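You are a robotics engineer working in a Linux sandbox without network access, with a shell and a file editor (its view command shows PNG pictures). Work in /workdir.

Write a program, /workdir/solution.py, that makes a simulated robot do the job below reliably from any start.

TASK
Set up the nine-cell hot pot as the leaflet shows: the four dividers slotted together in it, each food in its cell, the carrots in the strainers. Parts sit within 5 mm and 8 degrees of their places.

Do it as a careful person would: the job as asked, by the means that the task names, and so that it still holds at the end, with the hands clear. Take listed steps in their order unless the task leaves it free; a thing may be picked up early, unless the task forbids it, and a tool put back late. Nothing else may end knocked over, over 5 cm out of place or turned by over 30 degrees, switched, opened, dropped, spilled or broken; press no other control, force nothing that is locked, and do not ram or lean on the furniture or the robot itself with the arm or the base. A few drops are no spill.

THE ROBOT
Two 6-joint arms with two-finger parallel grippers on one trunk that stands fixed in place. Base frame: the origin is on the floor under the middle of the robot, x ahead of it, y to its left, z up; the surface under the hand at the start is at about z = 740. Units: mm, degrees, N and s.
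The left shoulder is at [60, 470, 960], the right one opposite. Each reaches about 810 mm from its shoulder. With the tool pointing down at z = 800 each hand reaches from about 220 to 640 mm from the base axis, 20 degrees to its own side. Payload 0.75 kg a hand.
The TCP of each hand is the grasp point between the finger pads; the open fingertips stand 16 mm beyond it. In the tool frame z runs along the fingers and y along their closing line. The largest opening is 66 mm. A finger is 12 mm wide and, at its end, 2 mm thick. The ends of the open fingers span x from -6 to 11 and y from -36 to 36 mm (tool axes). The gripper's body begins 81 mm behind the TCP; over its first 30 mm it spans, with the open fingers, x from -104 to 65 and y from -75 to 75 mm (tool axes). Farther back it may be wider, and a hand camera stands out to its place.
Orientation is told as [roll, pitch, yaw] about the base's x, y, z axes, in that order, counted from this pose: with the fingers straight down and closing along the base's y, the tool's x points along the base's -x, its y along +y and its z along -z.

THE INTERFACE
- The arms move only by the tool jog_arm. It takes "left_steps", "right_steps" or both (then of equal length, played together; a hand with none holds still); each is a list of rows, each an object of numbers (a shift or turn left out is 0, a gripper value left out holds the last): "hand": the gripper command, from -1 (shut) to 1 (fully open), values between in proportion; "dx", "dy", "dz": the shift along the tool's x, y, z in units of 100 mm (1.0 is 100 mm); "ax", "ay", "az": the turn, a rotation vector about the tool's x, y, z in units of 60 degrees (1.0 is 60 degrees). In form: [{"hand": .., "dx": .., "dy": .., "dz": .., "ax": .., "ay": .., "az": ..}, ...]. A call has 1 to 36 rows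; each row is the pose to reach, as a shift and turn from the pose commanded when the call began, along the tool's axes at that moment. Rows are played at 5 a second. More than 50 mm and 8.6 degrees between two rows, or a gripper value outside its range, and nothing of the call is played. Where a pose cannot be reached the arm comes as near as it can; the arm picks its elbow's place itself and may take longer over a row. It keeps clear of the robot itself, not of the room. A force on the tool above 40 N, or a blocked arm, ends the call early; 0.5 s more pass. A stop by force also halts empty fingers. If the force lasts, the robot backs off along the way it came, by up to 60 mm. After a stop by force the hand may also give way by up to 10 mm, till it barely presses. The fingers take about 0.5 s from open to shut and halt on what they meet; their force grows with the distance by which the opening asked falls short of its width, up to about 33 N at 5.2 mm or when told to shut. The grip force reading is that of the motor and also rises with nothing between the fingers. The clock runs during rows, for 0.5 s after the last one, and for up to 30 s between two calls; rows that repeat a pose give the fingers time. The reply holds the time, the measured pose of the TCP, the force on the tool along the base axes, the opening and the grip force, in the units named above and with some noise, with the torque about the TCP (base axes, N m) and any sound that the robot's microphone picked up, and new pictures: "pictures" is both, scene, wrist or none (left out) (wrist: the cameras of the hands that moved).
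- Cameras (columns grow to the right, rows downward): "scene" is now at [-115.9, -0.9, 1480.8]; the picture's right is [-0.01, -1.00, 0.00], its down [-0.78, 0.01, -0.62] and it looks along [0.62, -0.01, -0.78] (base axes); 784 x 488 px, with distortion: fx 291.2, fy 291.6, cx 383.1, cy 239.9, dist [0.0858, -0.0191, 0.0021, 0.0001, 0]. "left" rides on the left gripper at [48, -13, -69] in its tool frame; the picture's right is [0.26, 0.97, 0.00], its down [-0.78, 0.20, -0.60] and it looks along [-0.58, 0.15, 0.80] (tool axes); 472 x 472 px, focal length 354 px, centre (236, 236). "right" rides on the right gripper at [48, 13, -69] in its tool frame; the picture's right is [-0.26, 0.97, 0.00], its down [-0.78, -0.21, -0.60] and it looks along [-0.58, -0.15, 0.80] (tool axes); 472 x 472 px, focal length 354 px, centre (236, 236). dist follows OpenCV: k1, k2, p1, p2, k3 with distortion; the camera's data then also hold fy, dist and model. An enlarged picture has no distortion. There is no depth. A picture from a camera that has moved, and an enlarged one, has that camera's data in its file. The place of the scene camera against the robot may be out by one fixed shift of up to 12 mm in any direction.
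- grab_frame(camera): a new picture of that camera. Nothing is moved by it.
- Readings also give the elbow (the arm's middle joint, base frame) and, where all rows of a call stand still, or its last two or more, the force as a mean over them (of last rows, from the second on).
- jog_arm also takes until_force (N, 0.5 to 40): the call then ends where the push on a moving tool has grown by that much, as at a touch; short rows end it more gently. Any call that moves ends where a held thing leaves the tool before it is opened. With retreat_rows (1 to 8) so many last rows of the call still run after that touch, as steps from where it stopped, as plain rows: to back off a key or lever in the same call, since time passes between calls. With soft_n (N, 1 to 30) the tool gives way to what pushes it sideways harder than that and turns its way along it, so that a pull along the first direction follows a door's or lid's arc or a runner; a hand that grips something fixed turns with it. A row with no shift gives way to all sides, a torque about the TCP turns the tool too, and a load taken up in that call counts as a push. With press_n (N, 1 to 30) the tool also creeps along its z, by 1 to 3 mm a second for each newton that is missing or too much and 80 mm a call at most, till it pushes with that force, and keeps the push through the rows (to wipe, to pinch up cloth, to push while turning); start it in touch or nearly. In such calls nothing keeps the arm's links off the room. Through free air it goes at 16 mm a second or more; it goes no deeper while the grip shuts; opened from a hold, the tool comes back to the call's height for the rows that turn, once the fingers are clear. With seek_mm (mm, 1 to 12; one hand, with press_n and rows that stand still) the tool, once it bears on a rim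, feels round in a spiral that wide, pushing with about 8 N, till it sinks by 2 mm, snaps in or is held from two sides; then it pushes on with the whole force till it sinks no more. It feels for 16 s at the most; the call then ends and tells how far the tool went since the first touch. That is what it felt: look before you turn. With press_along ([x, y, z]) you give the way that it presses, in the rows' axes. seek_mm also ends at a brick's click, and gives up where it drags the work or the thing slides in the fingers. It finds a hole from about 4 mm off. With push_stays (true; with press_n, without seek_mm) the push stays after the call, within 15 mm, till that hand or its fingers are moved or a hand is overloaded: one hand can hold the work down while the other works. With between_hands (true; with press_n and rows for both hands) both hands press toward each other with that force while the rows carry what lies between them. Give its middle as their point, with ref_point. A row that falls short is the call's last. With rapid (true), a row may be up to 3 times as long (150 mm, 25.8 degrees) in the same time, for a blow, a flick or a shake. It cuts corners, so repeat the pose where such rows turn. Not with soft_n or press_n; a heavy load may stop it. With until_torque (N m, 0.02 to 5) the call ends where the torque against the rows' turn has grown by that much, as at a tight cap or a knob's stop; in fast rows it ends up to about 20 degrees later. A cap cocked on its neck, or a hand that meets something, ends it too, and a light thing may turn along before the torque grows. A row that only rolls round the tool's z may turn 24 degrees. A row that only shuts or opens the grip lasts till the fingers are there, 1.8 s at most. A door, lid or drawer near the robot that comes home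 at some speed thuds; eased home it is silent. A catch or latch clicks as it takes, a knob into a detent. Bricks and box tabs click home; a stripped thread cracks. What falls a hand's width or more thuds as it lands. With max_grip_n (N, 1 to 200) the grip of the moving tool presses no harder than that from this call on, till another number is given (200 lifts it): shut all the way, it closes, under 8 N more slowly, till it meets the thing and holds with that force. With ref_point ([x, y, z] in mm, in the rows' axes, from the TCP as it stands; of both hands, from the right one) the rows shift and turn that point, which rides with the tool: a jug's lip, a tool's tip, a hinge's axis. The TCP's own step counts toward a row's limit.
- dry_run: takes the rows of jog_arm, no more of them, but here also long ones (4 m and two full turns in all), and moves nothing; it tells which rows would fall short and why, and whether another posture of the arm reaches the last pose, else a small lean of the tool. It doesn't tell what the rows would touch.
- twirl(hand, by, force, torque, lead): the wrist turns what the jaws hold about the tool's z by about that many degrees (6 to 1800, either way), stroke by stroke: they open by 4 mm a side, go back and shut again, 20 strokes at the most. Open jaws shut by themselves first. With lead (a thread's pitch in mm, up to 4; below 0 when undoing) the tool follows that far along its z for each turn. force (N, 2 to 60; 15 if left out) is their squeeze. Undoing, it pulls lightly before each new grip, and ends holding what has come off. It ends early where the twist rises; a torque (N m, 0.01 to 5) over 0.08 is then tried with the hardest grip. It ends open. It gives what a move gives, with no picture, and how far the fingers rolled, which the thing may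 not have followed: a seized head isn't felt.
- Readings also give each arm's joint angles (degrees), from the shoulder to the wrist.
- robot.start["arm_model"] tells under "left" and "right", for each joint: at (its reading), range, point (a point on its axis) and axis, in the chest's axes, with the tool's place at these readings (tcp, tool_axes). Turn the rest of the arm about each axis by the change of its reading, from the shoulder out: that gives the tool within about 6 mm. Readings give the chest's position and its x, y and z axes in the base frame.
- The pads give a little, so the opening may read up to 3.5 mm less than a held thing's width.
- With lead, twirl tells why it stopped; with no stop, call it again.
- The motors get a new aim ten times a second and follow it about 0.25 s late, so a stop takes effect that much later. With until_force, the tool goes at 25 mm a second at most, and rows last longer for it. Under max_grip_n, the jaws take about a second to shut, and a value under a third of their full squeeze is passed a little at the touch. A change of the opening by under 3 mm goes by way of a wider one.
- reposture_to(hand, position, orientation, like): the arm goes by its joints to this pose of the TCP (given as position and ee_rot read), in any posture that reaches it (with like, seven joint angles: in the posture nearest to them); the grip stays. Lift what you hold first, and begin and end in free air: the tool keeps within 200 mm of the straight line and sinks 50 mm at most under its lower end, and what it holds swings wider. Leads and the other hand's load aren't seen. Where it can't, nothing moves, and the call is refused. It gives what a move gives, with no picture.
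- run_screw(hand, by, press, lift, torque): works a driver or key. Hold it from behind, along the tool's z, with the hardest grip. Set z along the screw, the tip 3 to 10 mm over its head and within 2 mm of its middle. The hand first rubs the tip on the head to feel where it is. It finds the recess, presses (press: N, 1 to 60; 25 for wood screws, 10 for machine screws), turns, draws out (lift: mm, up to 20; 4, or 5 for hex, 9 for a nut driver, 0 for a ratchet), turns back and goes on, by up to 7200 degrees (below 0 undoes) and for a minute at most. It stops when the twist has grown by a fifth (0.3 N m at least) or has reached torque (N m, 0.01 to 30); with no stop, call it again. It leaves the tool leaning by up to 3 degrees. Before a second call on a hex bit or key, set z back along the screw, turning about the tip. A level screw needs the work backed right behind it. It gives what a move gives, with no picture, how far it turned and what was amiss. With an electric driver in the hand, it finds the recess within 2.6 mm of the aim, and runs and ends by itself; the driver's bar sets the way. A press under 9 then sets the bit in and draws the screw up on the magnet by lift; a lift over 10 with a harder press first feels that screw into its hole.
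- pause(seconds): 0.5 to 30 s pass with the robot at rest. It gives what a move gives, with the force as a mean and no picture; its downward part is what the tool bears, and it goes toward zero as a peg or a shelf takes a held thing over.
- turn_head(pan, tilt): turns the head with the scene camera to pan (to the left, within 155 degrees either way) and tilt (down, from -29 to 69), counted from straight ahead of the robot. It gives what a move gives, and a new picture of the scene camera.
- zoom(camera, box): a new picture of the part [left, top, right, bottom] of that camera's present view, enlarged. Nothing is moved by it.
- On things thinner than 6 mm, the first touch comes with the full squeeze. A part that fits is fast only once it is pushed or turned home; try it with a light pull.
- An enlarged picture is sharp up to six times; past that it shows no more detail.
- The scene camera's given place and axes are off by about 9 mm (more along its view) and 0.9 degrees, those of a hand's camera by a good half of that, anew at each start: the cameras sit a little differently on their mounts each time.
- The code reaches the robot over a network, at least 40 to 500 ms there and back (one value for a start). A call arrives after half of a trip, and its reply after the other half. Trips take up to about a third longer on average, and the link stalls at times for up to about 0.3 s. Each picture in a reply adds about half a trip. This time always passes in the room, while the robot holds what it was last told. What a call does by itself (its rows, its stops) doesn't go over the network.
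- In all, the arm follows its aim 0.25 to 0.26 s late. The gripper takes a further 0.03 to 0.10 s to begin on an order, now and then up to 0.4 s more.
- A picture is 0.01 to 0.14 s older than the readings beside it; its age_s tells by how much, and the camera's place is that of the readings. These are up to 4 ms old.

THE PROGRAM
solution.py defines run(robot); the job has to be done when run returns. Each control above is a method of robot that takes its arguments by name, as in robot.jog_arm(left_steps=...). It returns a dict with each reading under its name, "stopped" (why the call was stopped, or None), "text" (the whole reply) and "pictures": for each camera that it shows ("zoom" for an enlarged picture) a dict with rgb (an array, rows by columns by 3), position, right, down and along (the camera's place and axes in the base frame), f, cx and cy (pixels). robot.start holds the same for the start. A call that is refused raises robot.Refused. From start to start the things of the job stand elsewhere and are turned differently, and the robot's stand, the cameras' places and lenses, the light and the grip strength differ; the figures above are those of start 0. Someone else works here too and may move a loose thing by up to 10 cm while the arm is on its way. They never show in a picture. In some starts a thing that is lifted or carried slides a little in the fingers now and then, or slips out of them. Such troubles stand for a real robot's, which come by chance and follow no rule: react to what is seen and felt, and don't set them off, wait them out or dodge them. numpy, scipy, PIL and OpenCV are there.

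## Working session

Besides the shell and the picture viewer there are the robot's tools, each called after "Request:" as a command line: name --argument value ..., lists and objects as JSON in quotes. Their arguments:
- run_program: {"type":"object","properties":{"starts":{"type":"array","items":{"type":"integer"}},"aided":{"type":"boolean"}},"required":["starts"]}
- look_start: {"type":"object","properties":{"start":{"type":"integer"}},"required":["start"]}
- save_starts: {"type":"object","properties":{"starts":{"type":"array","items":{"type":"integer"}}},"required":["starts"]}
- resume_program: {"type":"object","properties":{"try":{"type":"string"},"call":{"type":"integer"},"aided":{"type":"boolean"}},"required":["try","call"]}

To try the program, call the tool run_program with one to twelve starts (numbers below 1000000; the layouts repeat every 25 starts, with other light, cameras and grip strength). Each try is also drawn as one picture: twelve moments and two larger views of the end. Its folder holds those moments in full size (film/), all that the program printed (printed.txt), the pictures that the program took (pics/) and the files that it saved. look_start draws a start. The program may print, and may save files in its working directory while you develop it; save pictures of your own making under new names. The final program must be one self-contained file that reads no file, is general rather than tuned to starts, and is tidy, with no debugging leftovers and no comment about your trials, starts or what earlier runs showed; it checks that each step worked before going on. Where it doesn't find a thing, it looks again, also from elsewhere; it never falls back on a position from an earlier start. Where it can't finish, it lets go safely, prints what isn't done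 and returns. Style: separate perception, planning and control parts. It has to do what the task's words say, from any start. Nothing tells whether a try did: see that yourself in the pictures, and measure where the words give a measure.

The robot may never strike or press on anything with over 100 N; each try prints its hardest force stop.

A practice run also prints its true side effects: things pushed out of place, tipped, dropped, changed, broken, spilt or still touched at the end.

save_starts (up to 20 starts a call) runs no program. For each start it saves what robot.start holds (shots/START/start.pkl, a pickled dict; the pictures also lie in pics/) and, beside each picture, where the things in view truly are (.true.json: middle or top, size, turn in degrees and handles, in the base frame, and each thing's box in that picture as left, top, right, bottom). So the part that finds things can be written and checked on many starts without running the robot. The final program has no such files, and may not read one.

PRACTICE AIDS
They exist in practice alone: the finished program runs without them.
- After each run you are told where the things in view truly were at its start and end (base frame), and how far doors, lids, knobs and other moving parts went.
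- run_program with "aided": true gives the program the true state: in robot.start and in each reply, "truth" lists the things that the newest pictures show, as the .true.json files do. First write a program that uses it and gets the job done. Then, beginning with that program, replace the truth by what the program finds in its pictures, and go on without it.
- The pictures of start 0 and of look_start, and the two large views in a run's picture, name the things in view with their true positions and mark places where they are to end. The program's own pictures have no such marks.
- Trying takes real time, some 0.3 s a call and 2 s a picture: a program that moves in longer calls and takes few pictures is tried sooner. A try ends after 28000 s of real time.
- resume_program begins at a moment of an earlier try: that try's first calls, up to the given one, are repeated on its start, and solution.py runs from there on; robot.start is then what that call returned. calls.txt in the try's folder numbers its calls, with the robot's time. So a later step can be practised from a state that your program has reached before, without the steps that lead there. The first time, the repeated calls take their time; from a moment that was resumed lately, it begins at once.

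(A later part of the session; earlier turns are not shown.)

Request:
run_program --starts '[0,1,2,3,4,5,6,7,8,9,10,11]' --aided true

```text
start 0: the program ran to its end; ended at 397 s after 199 calls; force stops 0; side effects: none; picture: runs/028_start0/film.png
truly, at the start (base frame, mm): square pot middle [532.0, 32.0, 772.0], turned -91.0 degrees; slotted divider middle [577.0, 346.0, 777.0], turned -13.0 degrees; slotted divider middle [560.0, 278.0, 777.0], turned -13.0 degrees; slotted divider middle [569.0, 312.0, 777.0], turned -13.0 degrees; slotted divider middle [552.0, 244.0, 777.0], turned -13.0 degrees; strainer middle [691.0, -206.0, 790.0], turned -84.0 degrees; strainer middle [687.0, -310.0, 790.0], turned -66.0 degrees; corn round middle [428.0, -176.0, 756.0], turned -101.0 degrees; corn round middle [492.0, -322.0, 756.0], turned -91.0 degrees; tofu cube middle [499.0, -180.0, 761.0], turned -95.0 degrees; tofu cube middle [567.0, -254.0, 761.0], turned -87.0 degrees; shiitake mushroom middle [425.0, -247.0, 756.0], turned -99.0 degrees; shiitake mushroom middle [563.0, -325.0, 756.0], turned -85.0 degrees; carrot round middle [421.0, -318.0, 756.0], turned -97.0 degrees; carrot round middle [570.0, -183.0, 756.0], turned -89.0 degrees; soup base block middle [496.0, -251.0, 757.0], turned -93.0 degrees
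truly, at the end (base frame, mm): square pot middle [330.0, -5.0, 772.0], turned -90.0 degrees; slotted divider middle [367.0, -4.0, 771.0], turned -90.0 degrees; slotted divider middle [292.0, -4.0, 771.0], turned -90.0 degrees; slotted divider middle [456.0, 152.0, 741.0], turned -6.0 degrees; slotted divider middle [552.0, 244.0, 777.0], turned -13.0 degrees; strainer middle [691.0, -206.0, 790.0], turned -84.0 degrees; strainer middle [655.0, -57.0, 768.0], turned 171.0 degrees; corn round middle [429.0, -177.0, 756.0], turned -100.0 degrees; corn round middle [492.0, -322.0, 756.0], turned -91.0 degrees; tofu cube middle [499.0, -180.0, 761.0], turned -95.0 degrees; tofu cube middle [567.0, -254.0, 761.0], turned -87.0 degrees; shiitake mushroom middle [416.0, -221.0, 756.0], turned 30.0 degrees; shiitake mushroom middle [563.0, -325.0, 756.0], turned -85.0 degrees; carrot round middle [421.0, -318.0, 756.0], turned -97.0 degrees; carrot round middle [564.0, -185.0, 756.0], turned -89.0 degrees; soup base block middle [411.0, -145.0, 774.0], turned -99.0 degrees

start 1: the program ran to its end; ended at 355 s after 176 calls; force stops 0; side effects: none; picture: runs/028_start1/film.png
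truly, at the start (base frame, mm): square pot middle [573.0, 27.0, 772.0], turned -85.0 degrees; slotted divider middle [518.0, 352.0, 777.0], turned 28.0 degrees; slotted divider middle [551.0, 290.0, 777.0], turned 28.0 degrees; slotted divider middle [535.0, 321.0, 777.0], turned 28.0 degrees; slotted divider middle [568.0, 260.0, 777.0], turned 28.0 degrees; strainer middle [671.0, -199.0, 790.0], turned -94.0 degrees; strainer middle [674.0, -336.0, 790.0], turned -63.0 degrees; corn round middle [421.0, -187.0, 756.0], turned -101.0 degrees; corn round middle [486.0, -332.0, 756.0], turned -91.0 degrees; tofu cube middle [492.0, -190.0, 761.0], turned -95.0 degrees; tofu cube middle [560.0, -264.0, 761.0], turned -87.0 degrees; shiitake mushroom middle [418.0, -258.0, 756.0], turned -99.0 degrees; shiitake mushroom middle [557.0, -335.0, 756.0], turned -85.0 degrees; carrot round middle [415.0, -329.0, 756.0], turned -97.0 degrees; carrot round middle [563.0, -194.0, 756.0], turned -89.0 degrees; soup base block middle [489.0, -261.0, 757.0], turned -93.0 degrees
truly, at the end (base frame, mm): square pot middle [319.0, -11.0, 772.0], turned -90.0 degrees; slotted divider middle [356.0, -12.0, 771.0], turned -90.0 degrees; slotted divider middle [409.0, 167.0, 741.0], turned -9.0 degrees; slotted divider middle [534.0, 322.0, 777.0], turned 28.0 degrees; slotted divider middle [568.0, 260.0, 777.0], turned 28.0 degrees; strainer middle [671.0, -199.0, 790.0], turned -94.0 degrees; strainer middle [631.0, -312.0, 790.0], turned -73.0 degrees; corn round middle [421.0, -187.0, 756.0], turned -101.0 degrees; corn round middle [473.0, -316.0, 756.0], turned -90.0 degrees; tofu cube middle [492.0, -182.0, 761.0], turned -93.0 degrees; tofu cube middle [499.0, -224.0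, 761.0], turned 130.0 degrees; shiitake mushroom middle [418.0, -258.0, 756.0], turned -99.0 degrees; shiitake mushroom middle [557.0, -335.0, 756.0], turned -85.0 degrees; carrot round middle [415.0, -329.0, 756.0], turned -97.0 degrees; carrot round middle [563.0, -194.0, 756.0], turned -89.0 degrees; soup base block middle [390.0, -70.0, 764.0], turned -15.0 degrees

start 2: the program ran to its end; ended at 392 s after 202 calls; force stops 0; side effects: none; picture: runs/028_start2/film.png
truly, at the start (base frame, mm): square pot middle [534.0, 21.0, 772.0], turned -90.0 degrees; slotted divider middle [517.0, 349.0, 777.0], turned -26.0 degrees; slotted divider middle [487.0, 285.0, 777.0], turned -26.0 degrees; slotted divider middle [502.0, 317.0, 777.0], turned -26.0 degrees; slotted divider middle [472.0, 254.0, 777.0], turned -26.0 degrees; strainer middle [701.0, -202.0, 790.0], turned -103.0 degrees; strainer middle [703.0, -319.0, 790.0], turned -96.0 degrees; corn round middle [460.0, -179.0, 756.0], turned -98.0 degrees; corn round middle [530.0, -321.0, 756.0], turned -88.0 degrees; tofu cube middle [531.0, -179.0, 761.0], turned -92.0 degrees; tofu cube middle [602.0, -250.0, 761.0], turned -84.0 degrees; shiitake mushroom middle [460.0, -250.0, 756.0], turned -96.0 degrees; shiitake mushroom middle [601.0, -321.0, 756.0], turned -82.0 degrees; carrot round middle [459.0, -321.0, 756.0], turned -94.0 degrees; carrot round middle [602.0, -179.0, 756.0], turned -86.0 degrees; soup base block middle [531.0, -250.0, 757.0], turned -90.0 degrees
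truly, at the end (base frame, mm): square pot middle [335.0, 5.0, 772.0], turned -90.0 degrees; slotted divider middle [296.0, 6.0, 771.0], turned -90.0 degrees; slotted divider middle [373.0, 5.0, 771.0], turned -90.0 degrees; slotted divider middle [502.0, 317.0, 777.0], turned -26.0 degrees; slotted divider middle [351.0, 48.0, 801.0], turned -4.0 degrees; strainer middle [701.0, -202.0, 790.0], turned -103.0 degrees; strainer middle [629.0, -307.0, 770.0], turned -98.0 degrees; corn round middle [459.0, -178.0, 756.0], turned -98.0 degrees; corn round middle [530.0, -321.0, 756.0], turned -88.0 degrees; tofu cube middle [402.0, -81.0, 761.0], turned -90.0 degrees; tofu cube middle [602.0, -250.0, 761.0], turned -84.0 degrees; shiitake mushroom middle [459.0, -250.0, 756.0], turned -97.0 degrees; shiitake mushroom middle [601.0, -321.0, 756.0], turned -82.0 degrees; carrot round middle [409.0, -191.0, 758.0], turned -94.0 degrees; carrot round middle [602.0, -179.0, 756.0], turned -86.0 degrees; soup base block middle [502.0, -233.0, 764.0], turned -135.0 degrees

start 3: the program ran to its end; ended at 399 s after 193 calls; force stops 0; side effects: none; picture: runs/028_start3/film.png
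truly, at the start (base frame, mm): square pot middle [529.0, 23.0, 772.0], turned -85.0 degrees; slotted divider middle [560.0, 338.0, 777.0], turned -1.0 degrees; slotted divider middle [559.0, 268.0, 777.0], turned -1.0 degrees; slotted divider middle [559.0, 303.0, 777.0], turned -1.0 degrees; slotted divider middle [558.0, 233.0, 777.0], turned -1.0 degrees; strainer middle [731.0, -190.0, 790.0], turned -104.0 degrees; strainer middle [658.0, -331.0, 790.0], turned -99.0 degrees; corn round middle [413.0, -204.0, 756.0], turned -95.0 degrees; corn round middle [492.0, -342.0, 756.0], turned -85.0 degrees; tofu cube middle [484.0, -200.0, 761.0], turned -89.0 degrees; tofu cube middle [559.0, -267.0, 761.0], turned -81.0 degrees; shiitake mushroom middle [417.0, -275.0, 756.0], turned -93.0 degrees; shiitake mushroom middle [563.0, -338.0, 756.0], turned -79.0 degrees; carrot round middle [422.0, -346.0, 756.0], turned -91.0 degrees; carrot round middle [555.0, -196.0, 756.0], turned -83.0 degrees; soup base block middle [488.0, -271.0, 757.0], turned -87.0 degrees
truly, at the end (base frame, mm): square pot middle [335.0, -2.0, 772.0], turned -90.0 degrees; slotted divider middle [372.0, -2.0, 771.0], turned -90.0 degrees; slotted divider middle [449.0, 150.0, 741.0], turned -25.0 degrees; slotted divider middle [488.0, 184.0, 743.0], turned -1.0 degrees; slotted divider middle [558.0, 233.0, 777.0], turned -1.0 degrees; strainer middle [731.0, -190.0, 790.0], turned -104.0 degrees; strainer middle [304.0, -150.0, 790.0], turned -49.0 degrees; corn round middle [413.0, -204.0, 756.0], turned -95.0 degrees; corn round middle [492.0, -342.0, 756.0], turned -85.0 degrees; tofu cube middle [485.0, -200.0, 761.0], turned -89.0 degrees; tofu cube middle [559.0, -267.0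, 761.0], turned -81.0 degrees; shiitake mushroom middle [415.0, -265.0, 756.0], turned -93.0 degrees; shiitake mushroom middle [563.0, -338.0, 756.0], turned -79.0 degrees; carrot round middle [350.0, -223.0, 760.0], turned -147.0 degrees; carrot round middle [555.0, -196.0, 756.0], turned -83.0 degrees; soup base block middle [452.0, -230.0, 774.0], turned -81.0 degrees

start 4: the program ran to its end; ended at 388 s after 186 calls; force stops 0; side effects: none; picture: runs/028_start4/film.png
truly, at the start (base frame, mm): square pot middle [539.0, 28.0, 772.0], turned -90.0 degrees; slotted divider middle [591.0, 344.0, 777.0], turned -6.0 degrees; slotted divider middle [584.0, 274.0, 777.0], turned -6.0 degrees; slotted divider middle [588.0, 309.0, 777.0], turned -6.0 degrees; slotted divider middle [581.0, 239.0, 777.0], turned -6.0 degrees; strainer middle [699.0, -195.0, 790.0], turned -87.0 degrees; strainer middle [693.0, -320.0, 790.0], turned -87.0 degrees; corn round middle [422.0, -188.0, 756.0], turned -100.0 degrees; corn round middle [487.0, -332.0, 756.0], turned -90.0 degrees; tofu cube middle [493.0, -191.0, 761.0], turned -94.0 degrees; tofu cube middle [561.0, -264.0, 761.0], turned -86.0 degrees; shiitake mushroom middle [419.0, -259.0, 756.0], turned -98.0 degrees; shiitake mushroom middle [558.0, -335.0, 756.0], turned -84.0 degrees; carrot round middle [416.0, -329.0, 756.0], turned -96.0 degrees; carrot round middle [564.0, -193.0, 756.0], turned -88.0 degrees; soup base block middle [490.0, -261.0, 757.0], turned -92.0 degrees
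truly, at the end (base frame, mm): square pot middle [322.0, -7.0, 772.0], turned -90.0 degrees; slotted divider middle [359.0, -6.0, 771.0], turned -90.0 degrees; slotted divider middle [443.0, 141.0, 741.0], turned -34.0 degrees; slotted divider middle [545.0, 245.0, 791.0], turned -3.0 degrees; slotted divider middle [581.0, 238.0, 777.0], turned -6.0 degrees; strainer middle [699.0, -195.0, 790.0], turned -87.0 degrees; strainer middle [567.0, -207.0, 798.0], turned -71.0 degrees; corn round middle [451.0, -175.0, 756.0], turned -105.0 degrees; corn round middle [475.0, -310.0, 756.0], turned -95.0 degrees; tofu cube middle [494.0, -170.0, 761.0], turned -100.0 degrees; tofu cube middle [480.0, -117.0, 757.0], turned -97.0 degrees; shiitake mushroom middle [419.0, -147.0, 760.0], turned -104.0 degrees; shiitake mushroom middle [546.0, -320.0, 756.0], turned -89.0 degrees; carrot round middle [405.0, -301.0, 756.0], turned -101.0 degrees; carrot round middle [538.0, -166.0, 756.0], turned -116.0 degrees; soup base block middle [485.0, -240.0, 757.0], turned -98.0 degrees

start 5: the program ran to its end; ended at 299 s after 157 calls; force stops 0; side effects: none; picture: runs/028_start5/film.png
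truly, at the start (base frame, mm): square pot middle [514.0, 22.0, 772.0], turned -93.0 degrees; slotted divider middle [550.0, 346.0, 777.0], turned -13.0 degrees; slotted divider middle [534.0, 277.0, 777.0], turned -13.0 degrees; slotted divider middle [542.0, 312.0, 777.0], turned -13.0 degrees; slotted divider middle [527.0, 243.0, 777.0], turned -13.0 degrees; strainer middle [713.0, -197.0, 790.0], turned -84.0 degrees; strainer middle [727.0, -312.0, 790.0], turned -61.0 degrees; corn round middle [431.0, -185.0, 756.0], turned -97.0 degrees; corn round middle [505.0, -326.0, 756.0], turned -87.0 degrees; tofu cube middle [502.0, -184.0, 761.0], turned -91.0 degrees; tofu cube middle [574.0, -253.0, 761.0], turned -83.0 degrees; shiitake mushroom middle [432.0, -256.0, 756.0], turned -95.0 degrees; shiitake mushroom middle [576.0, -324.0, 756.0], turned -81.0 degrees; carrot round middle [434.0, -327.0, 756.0], turned -93.0 degrees; carrot round middle [573.0, -182.0, 756.0], turned -85.0 degrees; soup base block middle [503.0, -255.0, 757.0], turned -89.0 degrees
truly, at the end (base frame, mm): square pot middle [317.0, -13.0, 772.0], turned -90.0 degrees; slotted divider middle [432.0, 153.0, 741.0], turned -49.0 degrees; slotted divider middle [533.0, 278.0, 777.0], turned -12.0 degrees; slotted divider middle [542.0, 312.0, 777.0], turned -13.0 degrees; slotted divider middle [527.0, 243.0, 777.0], turned -13.0 degrees; strainer middle [713.0, -197.0, 790.0], turned -84.0 degrees; strainer middle [684.0, -289.0, 790.0], turned -62.0 degrees; corn round middle [431.0, -185.0, 756.0], turned -97.0 degrees; corn round middle [505.0, -326.0, 756.0], turned -87.0 degrees; tofu cube middle [502.0, -184.0, 761.0], turned -91.0 degrees; tofu cube middle [574.0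, -253.0, 761.0], turned -83.0 degrees; shiitake mushroom middle [338.0, -35.0, 764.0], turned 22.0 degrees; shiitake mushroom middle [553.0, -304.0, 756.0], turned -83.0 degrees; carrot round middle [434.0, -327.0, 756.0], turned -93.0 degrees; carrot round middle [487.0, -96.0, 752.0], turned -87.0 degrees; soup base block middle [503.0, -255.0, 757.0], turned -89.0 degrees

start 6: the program ran to its end; ended at 357 s after 169 calls; force stops 0; side effects: none; picture: runs/028_start6/film.png
truly, at the start (base frame, mm): square pot middle [540.0, 21.0, 772.0], turned -89.0 degrees; slotted divider middle [409.0, 335.0, 777.0], turned 25.0 degrees; slotted divider middle [439.0, 271.0, 777.0], turned 25.0 degrees; slotted divider middle [424.0, 303.0, 777.0], turned 25.0 degrees; slotted divider middle [454.0, 240.0, 777.0], turned 25.0 degrees; strainer middle [712.0, -203.0, 790.0], turned -64.0 degrees; strainer middle [734.0, -302.0, 790.0], turned -89.0 degrees; corn round middle [452.0, -202.0, 756.0], turned -99.0 degrees; corn round middle [520.0, -345.0, 756.0], turned -89.0 degrees; tofu cube middle [523.0, -203.0, 761.0], turned -93.0 degrees; tofu cube middle [593.0, -276.0, 761.0], turned -85.0 degrees; shiitake mushroom middle [451.0, -273.0, 756.0], turned -97.0 degrees; shiitake mushroom middle [591.0, -347.0, 756.0], turned -83.0 degrees; carrot round middle [449.0, -344.0, 756.0], turned -95.0 degrees; carrot round middle [594.0, -205.0, 756.0], turned -87.0 degrees; soup base block middle [522.0, -274.0, 757.0], turned -91.0 degrees
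truly, at the end (base frame, mm): square pot middle [329.0, 7.0, 772.0], turned -89.0 degrees; slotted divider middle [391.0, 260.0, 805.0], turned 7.0 degrees; slotted divider middle [440.0, 270.0, 777.0], turned 25.0 degrees; slotted divider middle [425.0, 302.0, 777.0], turned 25.0 degrees; slotted divider middle [455.0, 238.0, 777.0], turned 25.0 degrees; strainer middle [712.0, -203.0, 790.0], turned -64.0 degrees; strainer middle [602.0, -44.0, 768.0], turned 37.0 degrees; corn round middle [452.0, -202.0, 756.0], turned -99.0 degrees; corn round middle [365.0, -179.0, 752.0], turned -87.0 degrees; tofu cube middle [523.0, -203.0, 761.0], turned -93.0 degrees; tofu cube middle [593.0, -276.0, 761.0], turned -85.0 degrees; shiitake mushroom middle [451.0, -273.0, 756.0], turned -97.0 degrees; shiitake mushroom middle [448.0, -215.0, 781.0], turned -85.0 degrees; carrot round middle [449.0, -344.0, 756.0], turned -95.0 degrees; carrot round middle [594.0, -205.0, 756.0], turned -87.0 degrees; soup base block middle [522.0, -274.0, 757.0], turned -91.0 degrees

start 7: the program ran to its end; ended at 308 s after 158 calls; force stops 1, the hardest at 40 N; side effects: none; picture: runs/028_start7/film.png
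truly, at the start (base frame, mm): square pot middle [539.0, 27.0, 772.0], turned -89.0 degrees; slotted divider middle [541.0, 326.0, 777.0], turned -14.0 degrees; slotted divider middle [524.0, 258.0, 777.0], turned -14.0 degrees; slotted divider middle [532.0, 292.0, 777.0], turned -14.0 degrees; slotted divider middle [515.0, 224.0, 777.0], turned -14.0 degrees; strainer middle [693.0, -208.0, 790.0], turned -72.0 degrees; strainer middle [669.0, -343.0, 790.0], turned -93.0 degrees; corn round middle [421.0, -187.0, 756.0], turned -100.0 degrees; corn round middle [487.0, -332.0, 756.0], turned -90.0 degrees; tofu cube middle [492.0, -190.0, 761.0], turned -94.0 degrees; tofu cube middle [560.0, -263.0, 761.0], turned -86.0 degrees; shiitake mushroom middle [418.0, -258.0, 756.0], turned -98.0 degrees; shiitake mushroom middle [558.0, -334.0, 756.0], turned -84.0 degrees; carrot round middle [416.0, -329.0, 756.0], turned -96.0 degrees; carrot round middle [563.0, -192.0, 756.0], turned -88.0 degrees; soup base block middle [489.0, -261.0, 757.0], turned -92.0 degrees
truly, at the end (base frame, mm): square pot middle [292.0, -20.0, 772.0], turned -90.0 degrees; slotted divider middle [379.0, 86.0, 805.0], turned -64.0 degrees; slotted divider middle [520.0, 259.0, 777.0], turned -14.0 degrees; slotted divider middle [532.0, 292.0, 777.0], turned -14.0 degrees; slotted divider middle [515.0, 224.0, 777.0], turned -14.0 degrees; strainer middle [693.0, -208.0, 790.0], turned -72.0 degrees; strainer middle [644.0, -329.0, 790.0], turned -93.0 degrees; corn round middle [421.0, -187.0, 756.0], turned -100.0 degrees; corn round middle [431.0, -283.0, 756.0], turned -89.0 degrees; tofu cube middle [492.0, -190.0, 761.0], turned -94.0 degrees; tofu cube middle [560.0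, -263.0, 761.0], turned -86.0 degrees; shiitake mushroom middle [315.0, -95.0, 756.0], turned -94.0 degrees; shiitake mushroom middle [558.0, -334.0, 756.0], turned -84.0 degrees; carrot round middle [367.0, -187.0, 757.0], turned -97.0 degrees; carrot round middle [563.0, -192.0, 756.0], turned -88.0 degrees; soup base block middle [489.0, -261.0, 757.0], turned -92.0 degrees

start 8: the program ran to its end; ended at 406 s after 181 calls; force stops 0; side effects: none; picture: runs/028_start8/film.png
truly, at the start (base frame, mm): square pot middle [535.0, 33.0, 772.0], turned -88.0 degrees; slotted divider middle [537.0, 349.0, 777.0], turned 5.0 degrees; slotted divider middle [543.0, 279.0, 777.0], turned 5.0 degrees; slotted divider middle [540.0, 314.0, 777.0], turned 5.0 degrees; slotted divider middle [546.0, 245.0, 777.0], turned 5.0 degrees; strainer middle [714.0, -199.0, 790.0], turned -64.0 degrees; strainer middle [742.0, -295.0, 790.0], turned -104.0 degrees; corn round middle [454.0, -192.0, 756.0], turned -101.0 degrees; corn round middle [519.0, -337.0, 756.0], turned -91.0 degrees; tofu cube middle [525.0, -195.0, 761.0], turned -95.0 degrees; tofu cube middle [593.0, -269.0, 761.0], turned -87.0 degrees; shiitake mushroom middle [451.0, -263.0, 756.0], turned -99.0 degrees; shiitake mushroom middle [590.0, -340.0, 756.0], turned -85.0 degrees; carrot round middle [448.0, -334.0, 756.0], turned -97.0 degrees; carrot round middle [596.0, -199.0, 756.0], turned -89.0 degrees; soup base block middle [522.0, -266.0, 757.0], turned -93.0 degrees
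truly, at the end (base frame, mm): square pot middle [326.0, -12.0, 772.0], turned -90.0 degrees; slotted divider middle [363.0, -12.0, 771.0], turned -90.0 degrees; slotted divider middle [487.0, 225.0, 767.0], turned -6.0 degrees; slotted divider middle [541.0, 314.0, 777.0], turned 5.0 degrees; slotted divider middle [546.0, 247.0, 777.0], turned 5.0 degrees; strainer middle [665.0, -154.0, 790.0], turned -70.0 degrees; strainer middle [742.0, -295.0, 790.0], turned -104.0 degrees; corn round middle [454.0, -192.0, 756.0], turned -101.0 degrees; corn round middle [330.0, -197.0, 762.0], turned -49.0 degrees; tofu cube middle [525.0, -195.0, 761.0], turned -95.0 degrees; tofu cube middle [415.0, -56.0, 761.0], turned -78.0 degrees; shiitake mushroom middle [451.0, -263.0, 756.0], turned -99.0 degrees; shiitake mushroom middle [590.0, -340.0, 756.0], turned -85.0 degrees; carrot round middle [382.0, -157.0, 752.0], turned -76.0 degrees; carrot round middle [596.0, -199.0, 756.0], turned -89.0 degrees; soup base block middle [522.0, -266.0, 757.0], turned -93.0 degrees

start 9: the program ran to its end; ended at 398 s after 179 calls; force stops 0; side effects: none; picture: runs/028_start9/film.png
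truly, at the start (base frame, mm): square pot middle [542.0, 32.0, 772.0], turned -92.0 degrees; slotted divider middle [567.0, 352.0, 777.0], turned -19.0 degrees; slotted divider middle [545.0, 286.0, 777.0], turned -19.0 degrees; slotted divider middle [556.0, 319.0, 777.0], turned -19.0 degrees; slotted divider middle [533.0, 253.0, 777.0], turned -19.0 degrees; strainer middle [700.0, -202.0, 790.0], turned -80.0 degrees; strainer middle [720.0, -289.0, 790.0], turned -92.0 degrees; corn round middle [460.0, -168.0, 756.0], turned -99.0 degrees; corn round middle [529.0, -310.0, 756.0], turned -89.0 degrees; tofu cube middle [531.0, -168.0, 761.0], turned -93.0 degrees; tofu cube middle [601.0, -240.0, 761.0], turned -85.0 degrees; shiitake mushroom middle [459.0, -239.0, 756.0], turned -97.0 degrees; shiitake mushroom middle [600.0, -311.0, 756.0], turned -83.0 degrees; carrot round middle [458.0, -310.0, 756.0], turned -95.0 degrees; carrot round middle [602.0, -169.0, 756.0], turned -87.0 degrees; soup base block middle [530.0, -239.0, 757.0], turned -91.0 degrees
truly, at the end (base frame, mm): square pot middle [329.0, 3.0, 772.0], turned -91.0 degrees; slotted divider middle [568.0, 352.0, 777.0], turned -19.0 degrees; slotted divider middle [366.0, 2.0, 771.0], turned -91.0 degrees; slotted divider middle [438.0, 134.0, 767.0], turned -10.0 degrees; slotted divider middle [533.0, 253.0, 777.0], turned -19.0 degrees; strainer middle [700.0, -202.0, 790.0], turned -80.0 degrees; strainer middle [715.0, -290.0, 790.0], turned -92.0 degrees; corn round middle [460.0, -168.0, 756.0], turned -99.0 degrees; corn round middle [529.0, -310.0, 756.0], turned -89.0 degrees; tofu cube middle [391.0, -81.0, 761.0], turned -92.0 degrees; tofu cube middle [601.0, -240.0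, 761.0], turned -85.0 degrees; shiitake mushroom middle [459.0, -239.0, 756.0], turned -97.0 degrees; shiitake mushroom middle [600.0, -311.0, 756.0], turned -83.0 degrees; carrot round middle [458.0, -310.0, 756.0], turned -95.0 degrees; carrot round middle [464.0, -65.0, 752.0], turned -96.0 degrees; soup base block middle [388.0, -46.0, 764.0], turned -27.0 degrees

start 10: the program ran to its end; ended at 472 s after 191 calls; force stops 0; side effects: none; picture: runs/028_start10/film.png
truly, at the start (base frame, mm): square pot middle [568.0, 24.0, 772.0], turned -86.0 degrees; slotted divider middle [541.0, 353.0, 777.0], turned 26.0 degrees; slotted divider middle [571.0, 290.0, 777.0], turned 26.0 degrees; slotted divider middle [556.0, 321.0, 777.0], turned 26.0 degrees; slotted divider middle [586.0, 258.0, 777.0], turned 26.0 degrees; strainer middle [700.0, -208.0, 790.0], turned -84.0 degrees; strainer middle [720.0, -315.0, 790.0], turned -93.0 degrees; corn round middle [380.0, -182.0, 756.0], turned -99.0 degrees; corn round middle [448.0, -325.0, 756.0], turned -89.0 degrees; tofu cube middle [451.0, -183.0, 761.0], turned -93.0 degrees; tofu cube middle [521.0, -256.0, 761.0], turned -85.0 degrees; shiitake mushroom middle [379.0, -253.0, 756.0], turned -97.0 degrees; shiitake mushroom middle [519.0, -327.0, 756.0], turned -83.0 degrees; carrot round middle [377.0, -324.0, 756.0], turned -95.0 degrees; carrot round middle [522.0, -185.0, 756.0], turned -87.0 degrees; soup base block middle [450.0, -254.0, 757.0], turned -91.0 degrees
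truly, at the end (base frame, mm): square pot middle [319.0, 10.0, 772.0], turned -89.0 degrees; slotted divider middle [356.0, 10.0, 771.0], turned -89.0 degrees; slotted divider middle [281.0, 10.0, 771.0], turned -89.0 degrees; slotted divider middle [554.0, 320.0, 777.0], turned 25.0 degrees; slotted divider middle [586.0, 258.0, 777.0], turned 26.0 degrees; strainer middle [700.0, -208.0, 790.0], turned -84.0 degrees; strainer middle [605.0, -303.0, 790.0], turned -53.0 degrees; corn round middle [380.0, -182.0, 756.0], turned -99.0 degrees; corn round middle [448.0, -325.0, 756.0], turned -89.0 degrees; tofu cube middle [451.0, -184.0, 761.0], turned -93.0 degrees; tofu cube middle [491.0, -206.0, 761.0], turned -86.0 degrees; shiitake mushroom middle [380.0, -227.0, 756.0], turned -120.0 degrees; shiitake mushroom middle [519.0, -327.0, 756.0], turned -83.0 degrees; carrot round middle [377.0, -324.0, 756.0], turned -95.0 degrees; carrot round middle [461.0, -82.0, 752.0], turned 103.0 degrees; soup base block middle [450.0, -254.0, 757.0], turned -91.0 degrees

start 11: the program ran to its end; ended at 429 s after 204 calls; force stops 0; side effects: none; picture: runs/028_start11/film.png
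truly, at the start (base frame, mm): square pot middle [581.0, 26.0, 772.0], turned -94.0 degrees; slotted divider middle [511.0, 350.0, 777.0], turned 30.0 degrees; slotted divider middle [547.0, 290.0, 777.0], turned 30.0 degrees; slotted divider middle [529.0, 320.0, 777.0], turned 30.0 degrees; slotted divider middle [564.0, 260.0, 777.0], turned 30.0 degrees; strainer middle [699.0, -211.0, 790.0], turned -100.0 degrees; strainer middle [690.0, -337.0, 790.0], turned -98.0 degrees; corn round middle [433.0, -184.0, 756.0], turned -97.0 degrees; corn round middle [506.0, -325.0, 756.0], turned -87.0 degrees; tofu cube middle [504.0, -183.0, 761.0], turned -91.0 degrees; tofu cube middle [576.0, -253.0, 761.0], turned -83.0 degrees; shiitake mushroom middle [434.0, -255.0, 756.0], turned -95.0 degrees; shiitake mushroom middle [577.0, -324.0, 756.0], turned -81.0 degrees; carrot round middle [435.0, -326.0, 756.0], turned -93.0 degrees; carrot round middle [575.0, -182.0, 756.0], turned -85.0 degrees; soup base block middle [505.0, -254.0, 757.0], turned -89.0 degrees
truly, at the end (base frame, mm): square pot middle [325.0, -9.0, 772.0], turned -90.0 degrees; slotted divider middle [362.0, -8.0, 771.0], turned -90.0 degrees; slotted divider middle [286.0, -9.0, 771.0], turned -90.0 degrees; slotted divider middle [462.0, 174.0, 741.0], turned 8.0 degrees; slotted divider middle [564.0, 260.0, 777.0], turned 30.0 degrees; strainer middle [699.0, -211.0, 790.0], turned -100.0 degrees; strainer middle [413.0, -288.0, 774.0], turned -97.0 degrees; corn round middle [433.0, -183.0, 756.0], turned -97.0 degrees; corn round middle [506.0, -324.0, 756.0], turned -87.0 degrees; tofu cube middle [505.0, -177.0, 761.0], turned -93.0 degrees; tofu cube middle [576.0, -252.0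, 761.0], turned -83.0 degrees; shiitake mushroom middle [430.0, -237.0, 756.0], turned -92.0 degrees; shiitake mushroom middle [499.0, -217.0, 756.0], turned -80.0 degrees; carrot round middle [427.0, -336.0, 756.0], turned -84.0 degrees; carrot round middle [390.0, -1.0, 756.0], turned -17.0 degrees; soup base block middle [507.0, -260.0, 757.0], turned -89.0 degrees
```

```bash
cd /workdir && ls && wc -l src/* && ls dev && ls runs | tail -30
```

```text
build.py
dev
final_v1.py
pics
runs
shots
solution.py
src
start0
   167 src/a_geometry.py
   105 src/c_shapes.py
   147 src/d_parts.py
   219 src/e_fit.py
    89 src/f_find.py
   101 src/g_calibration.py
    84 src/h_world.py
   283 src/i_sight.py
   384 src/k_plan.py
   237 src/m_control.py
   229 src/n_handling.py
   178 src/p_job.py
  2223 total
anj.py
base0.py
carrots.py
cols.py
div.py
dl.py
ed.py
ev.py
far.py
fing.pkl
fing.py
first.py
food.py
foodg.pkl
gen.py
geo.py
grips.py
hv.py
jd.py
jq.py
kin0.py
kin1.pkl
kin1.py
kin2.py
kin3.py
lay.pkl
lib.py
log.py
mont.py
mounts.pkl
mover.py
note.py
nud.py
potG.pkl
potG2.pkl
potfit.py
potfits.pkl
potgeo.py
puts.py
rel.py
replay.py
rp.py
t.pkl
t1.py
t2.py
tm.py
tnudge.py
tplan.py
trel.py
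tsurvey.py
x_data.py
x_drop.py
x_perturb.py
026_start28
026_start29
026_start30
026_start31
026_start32
026_start41
026_start45
026_start46
027_start33
027_start34
027_start35
027_start36
027_start37
027_start38
027_start39
027_start40
027_start42
027_start43
028_start0
028_start1
028_start10
028_start11
028_start2
028_start3
028_start4
028_start5
028_start6
028_start7
028_start8
028_start9
```

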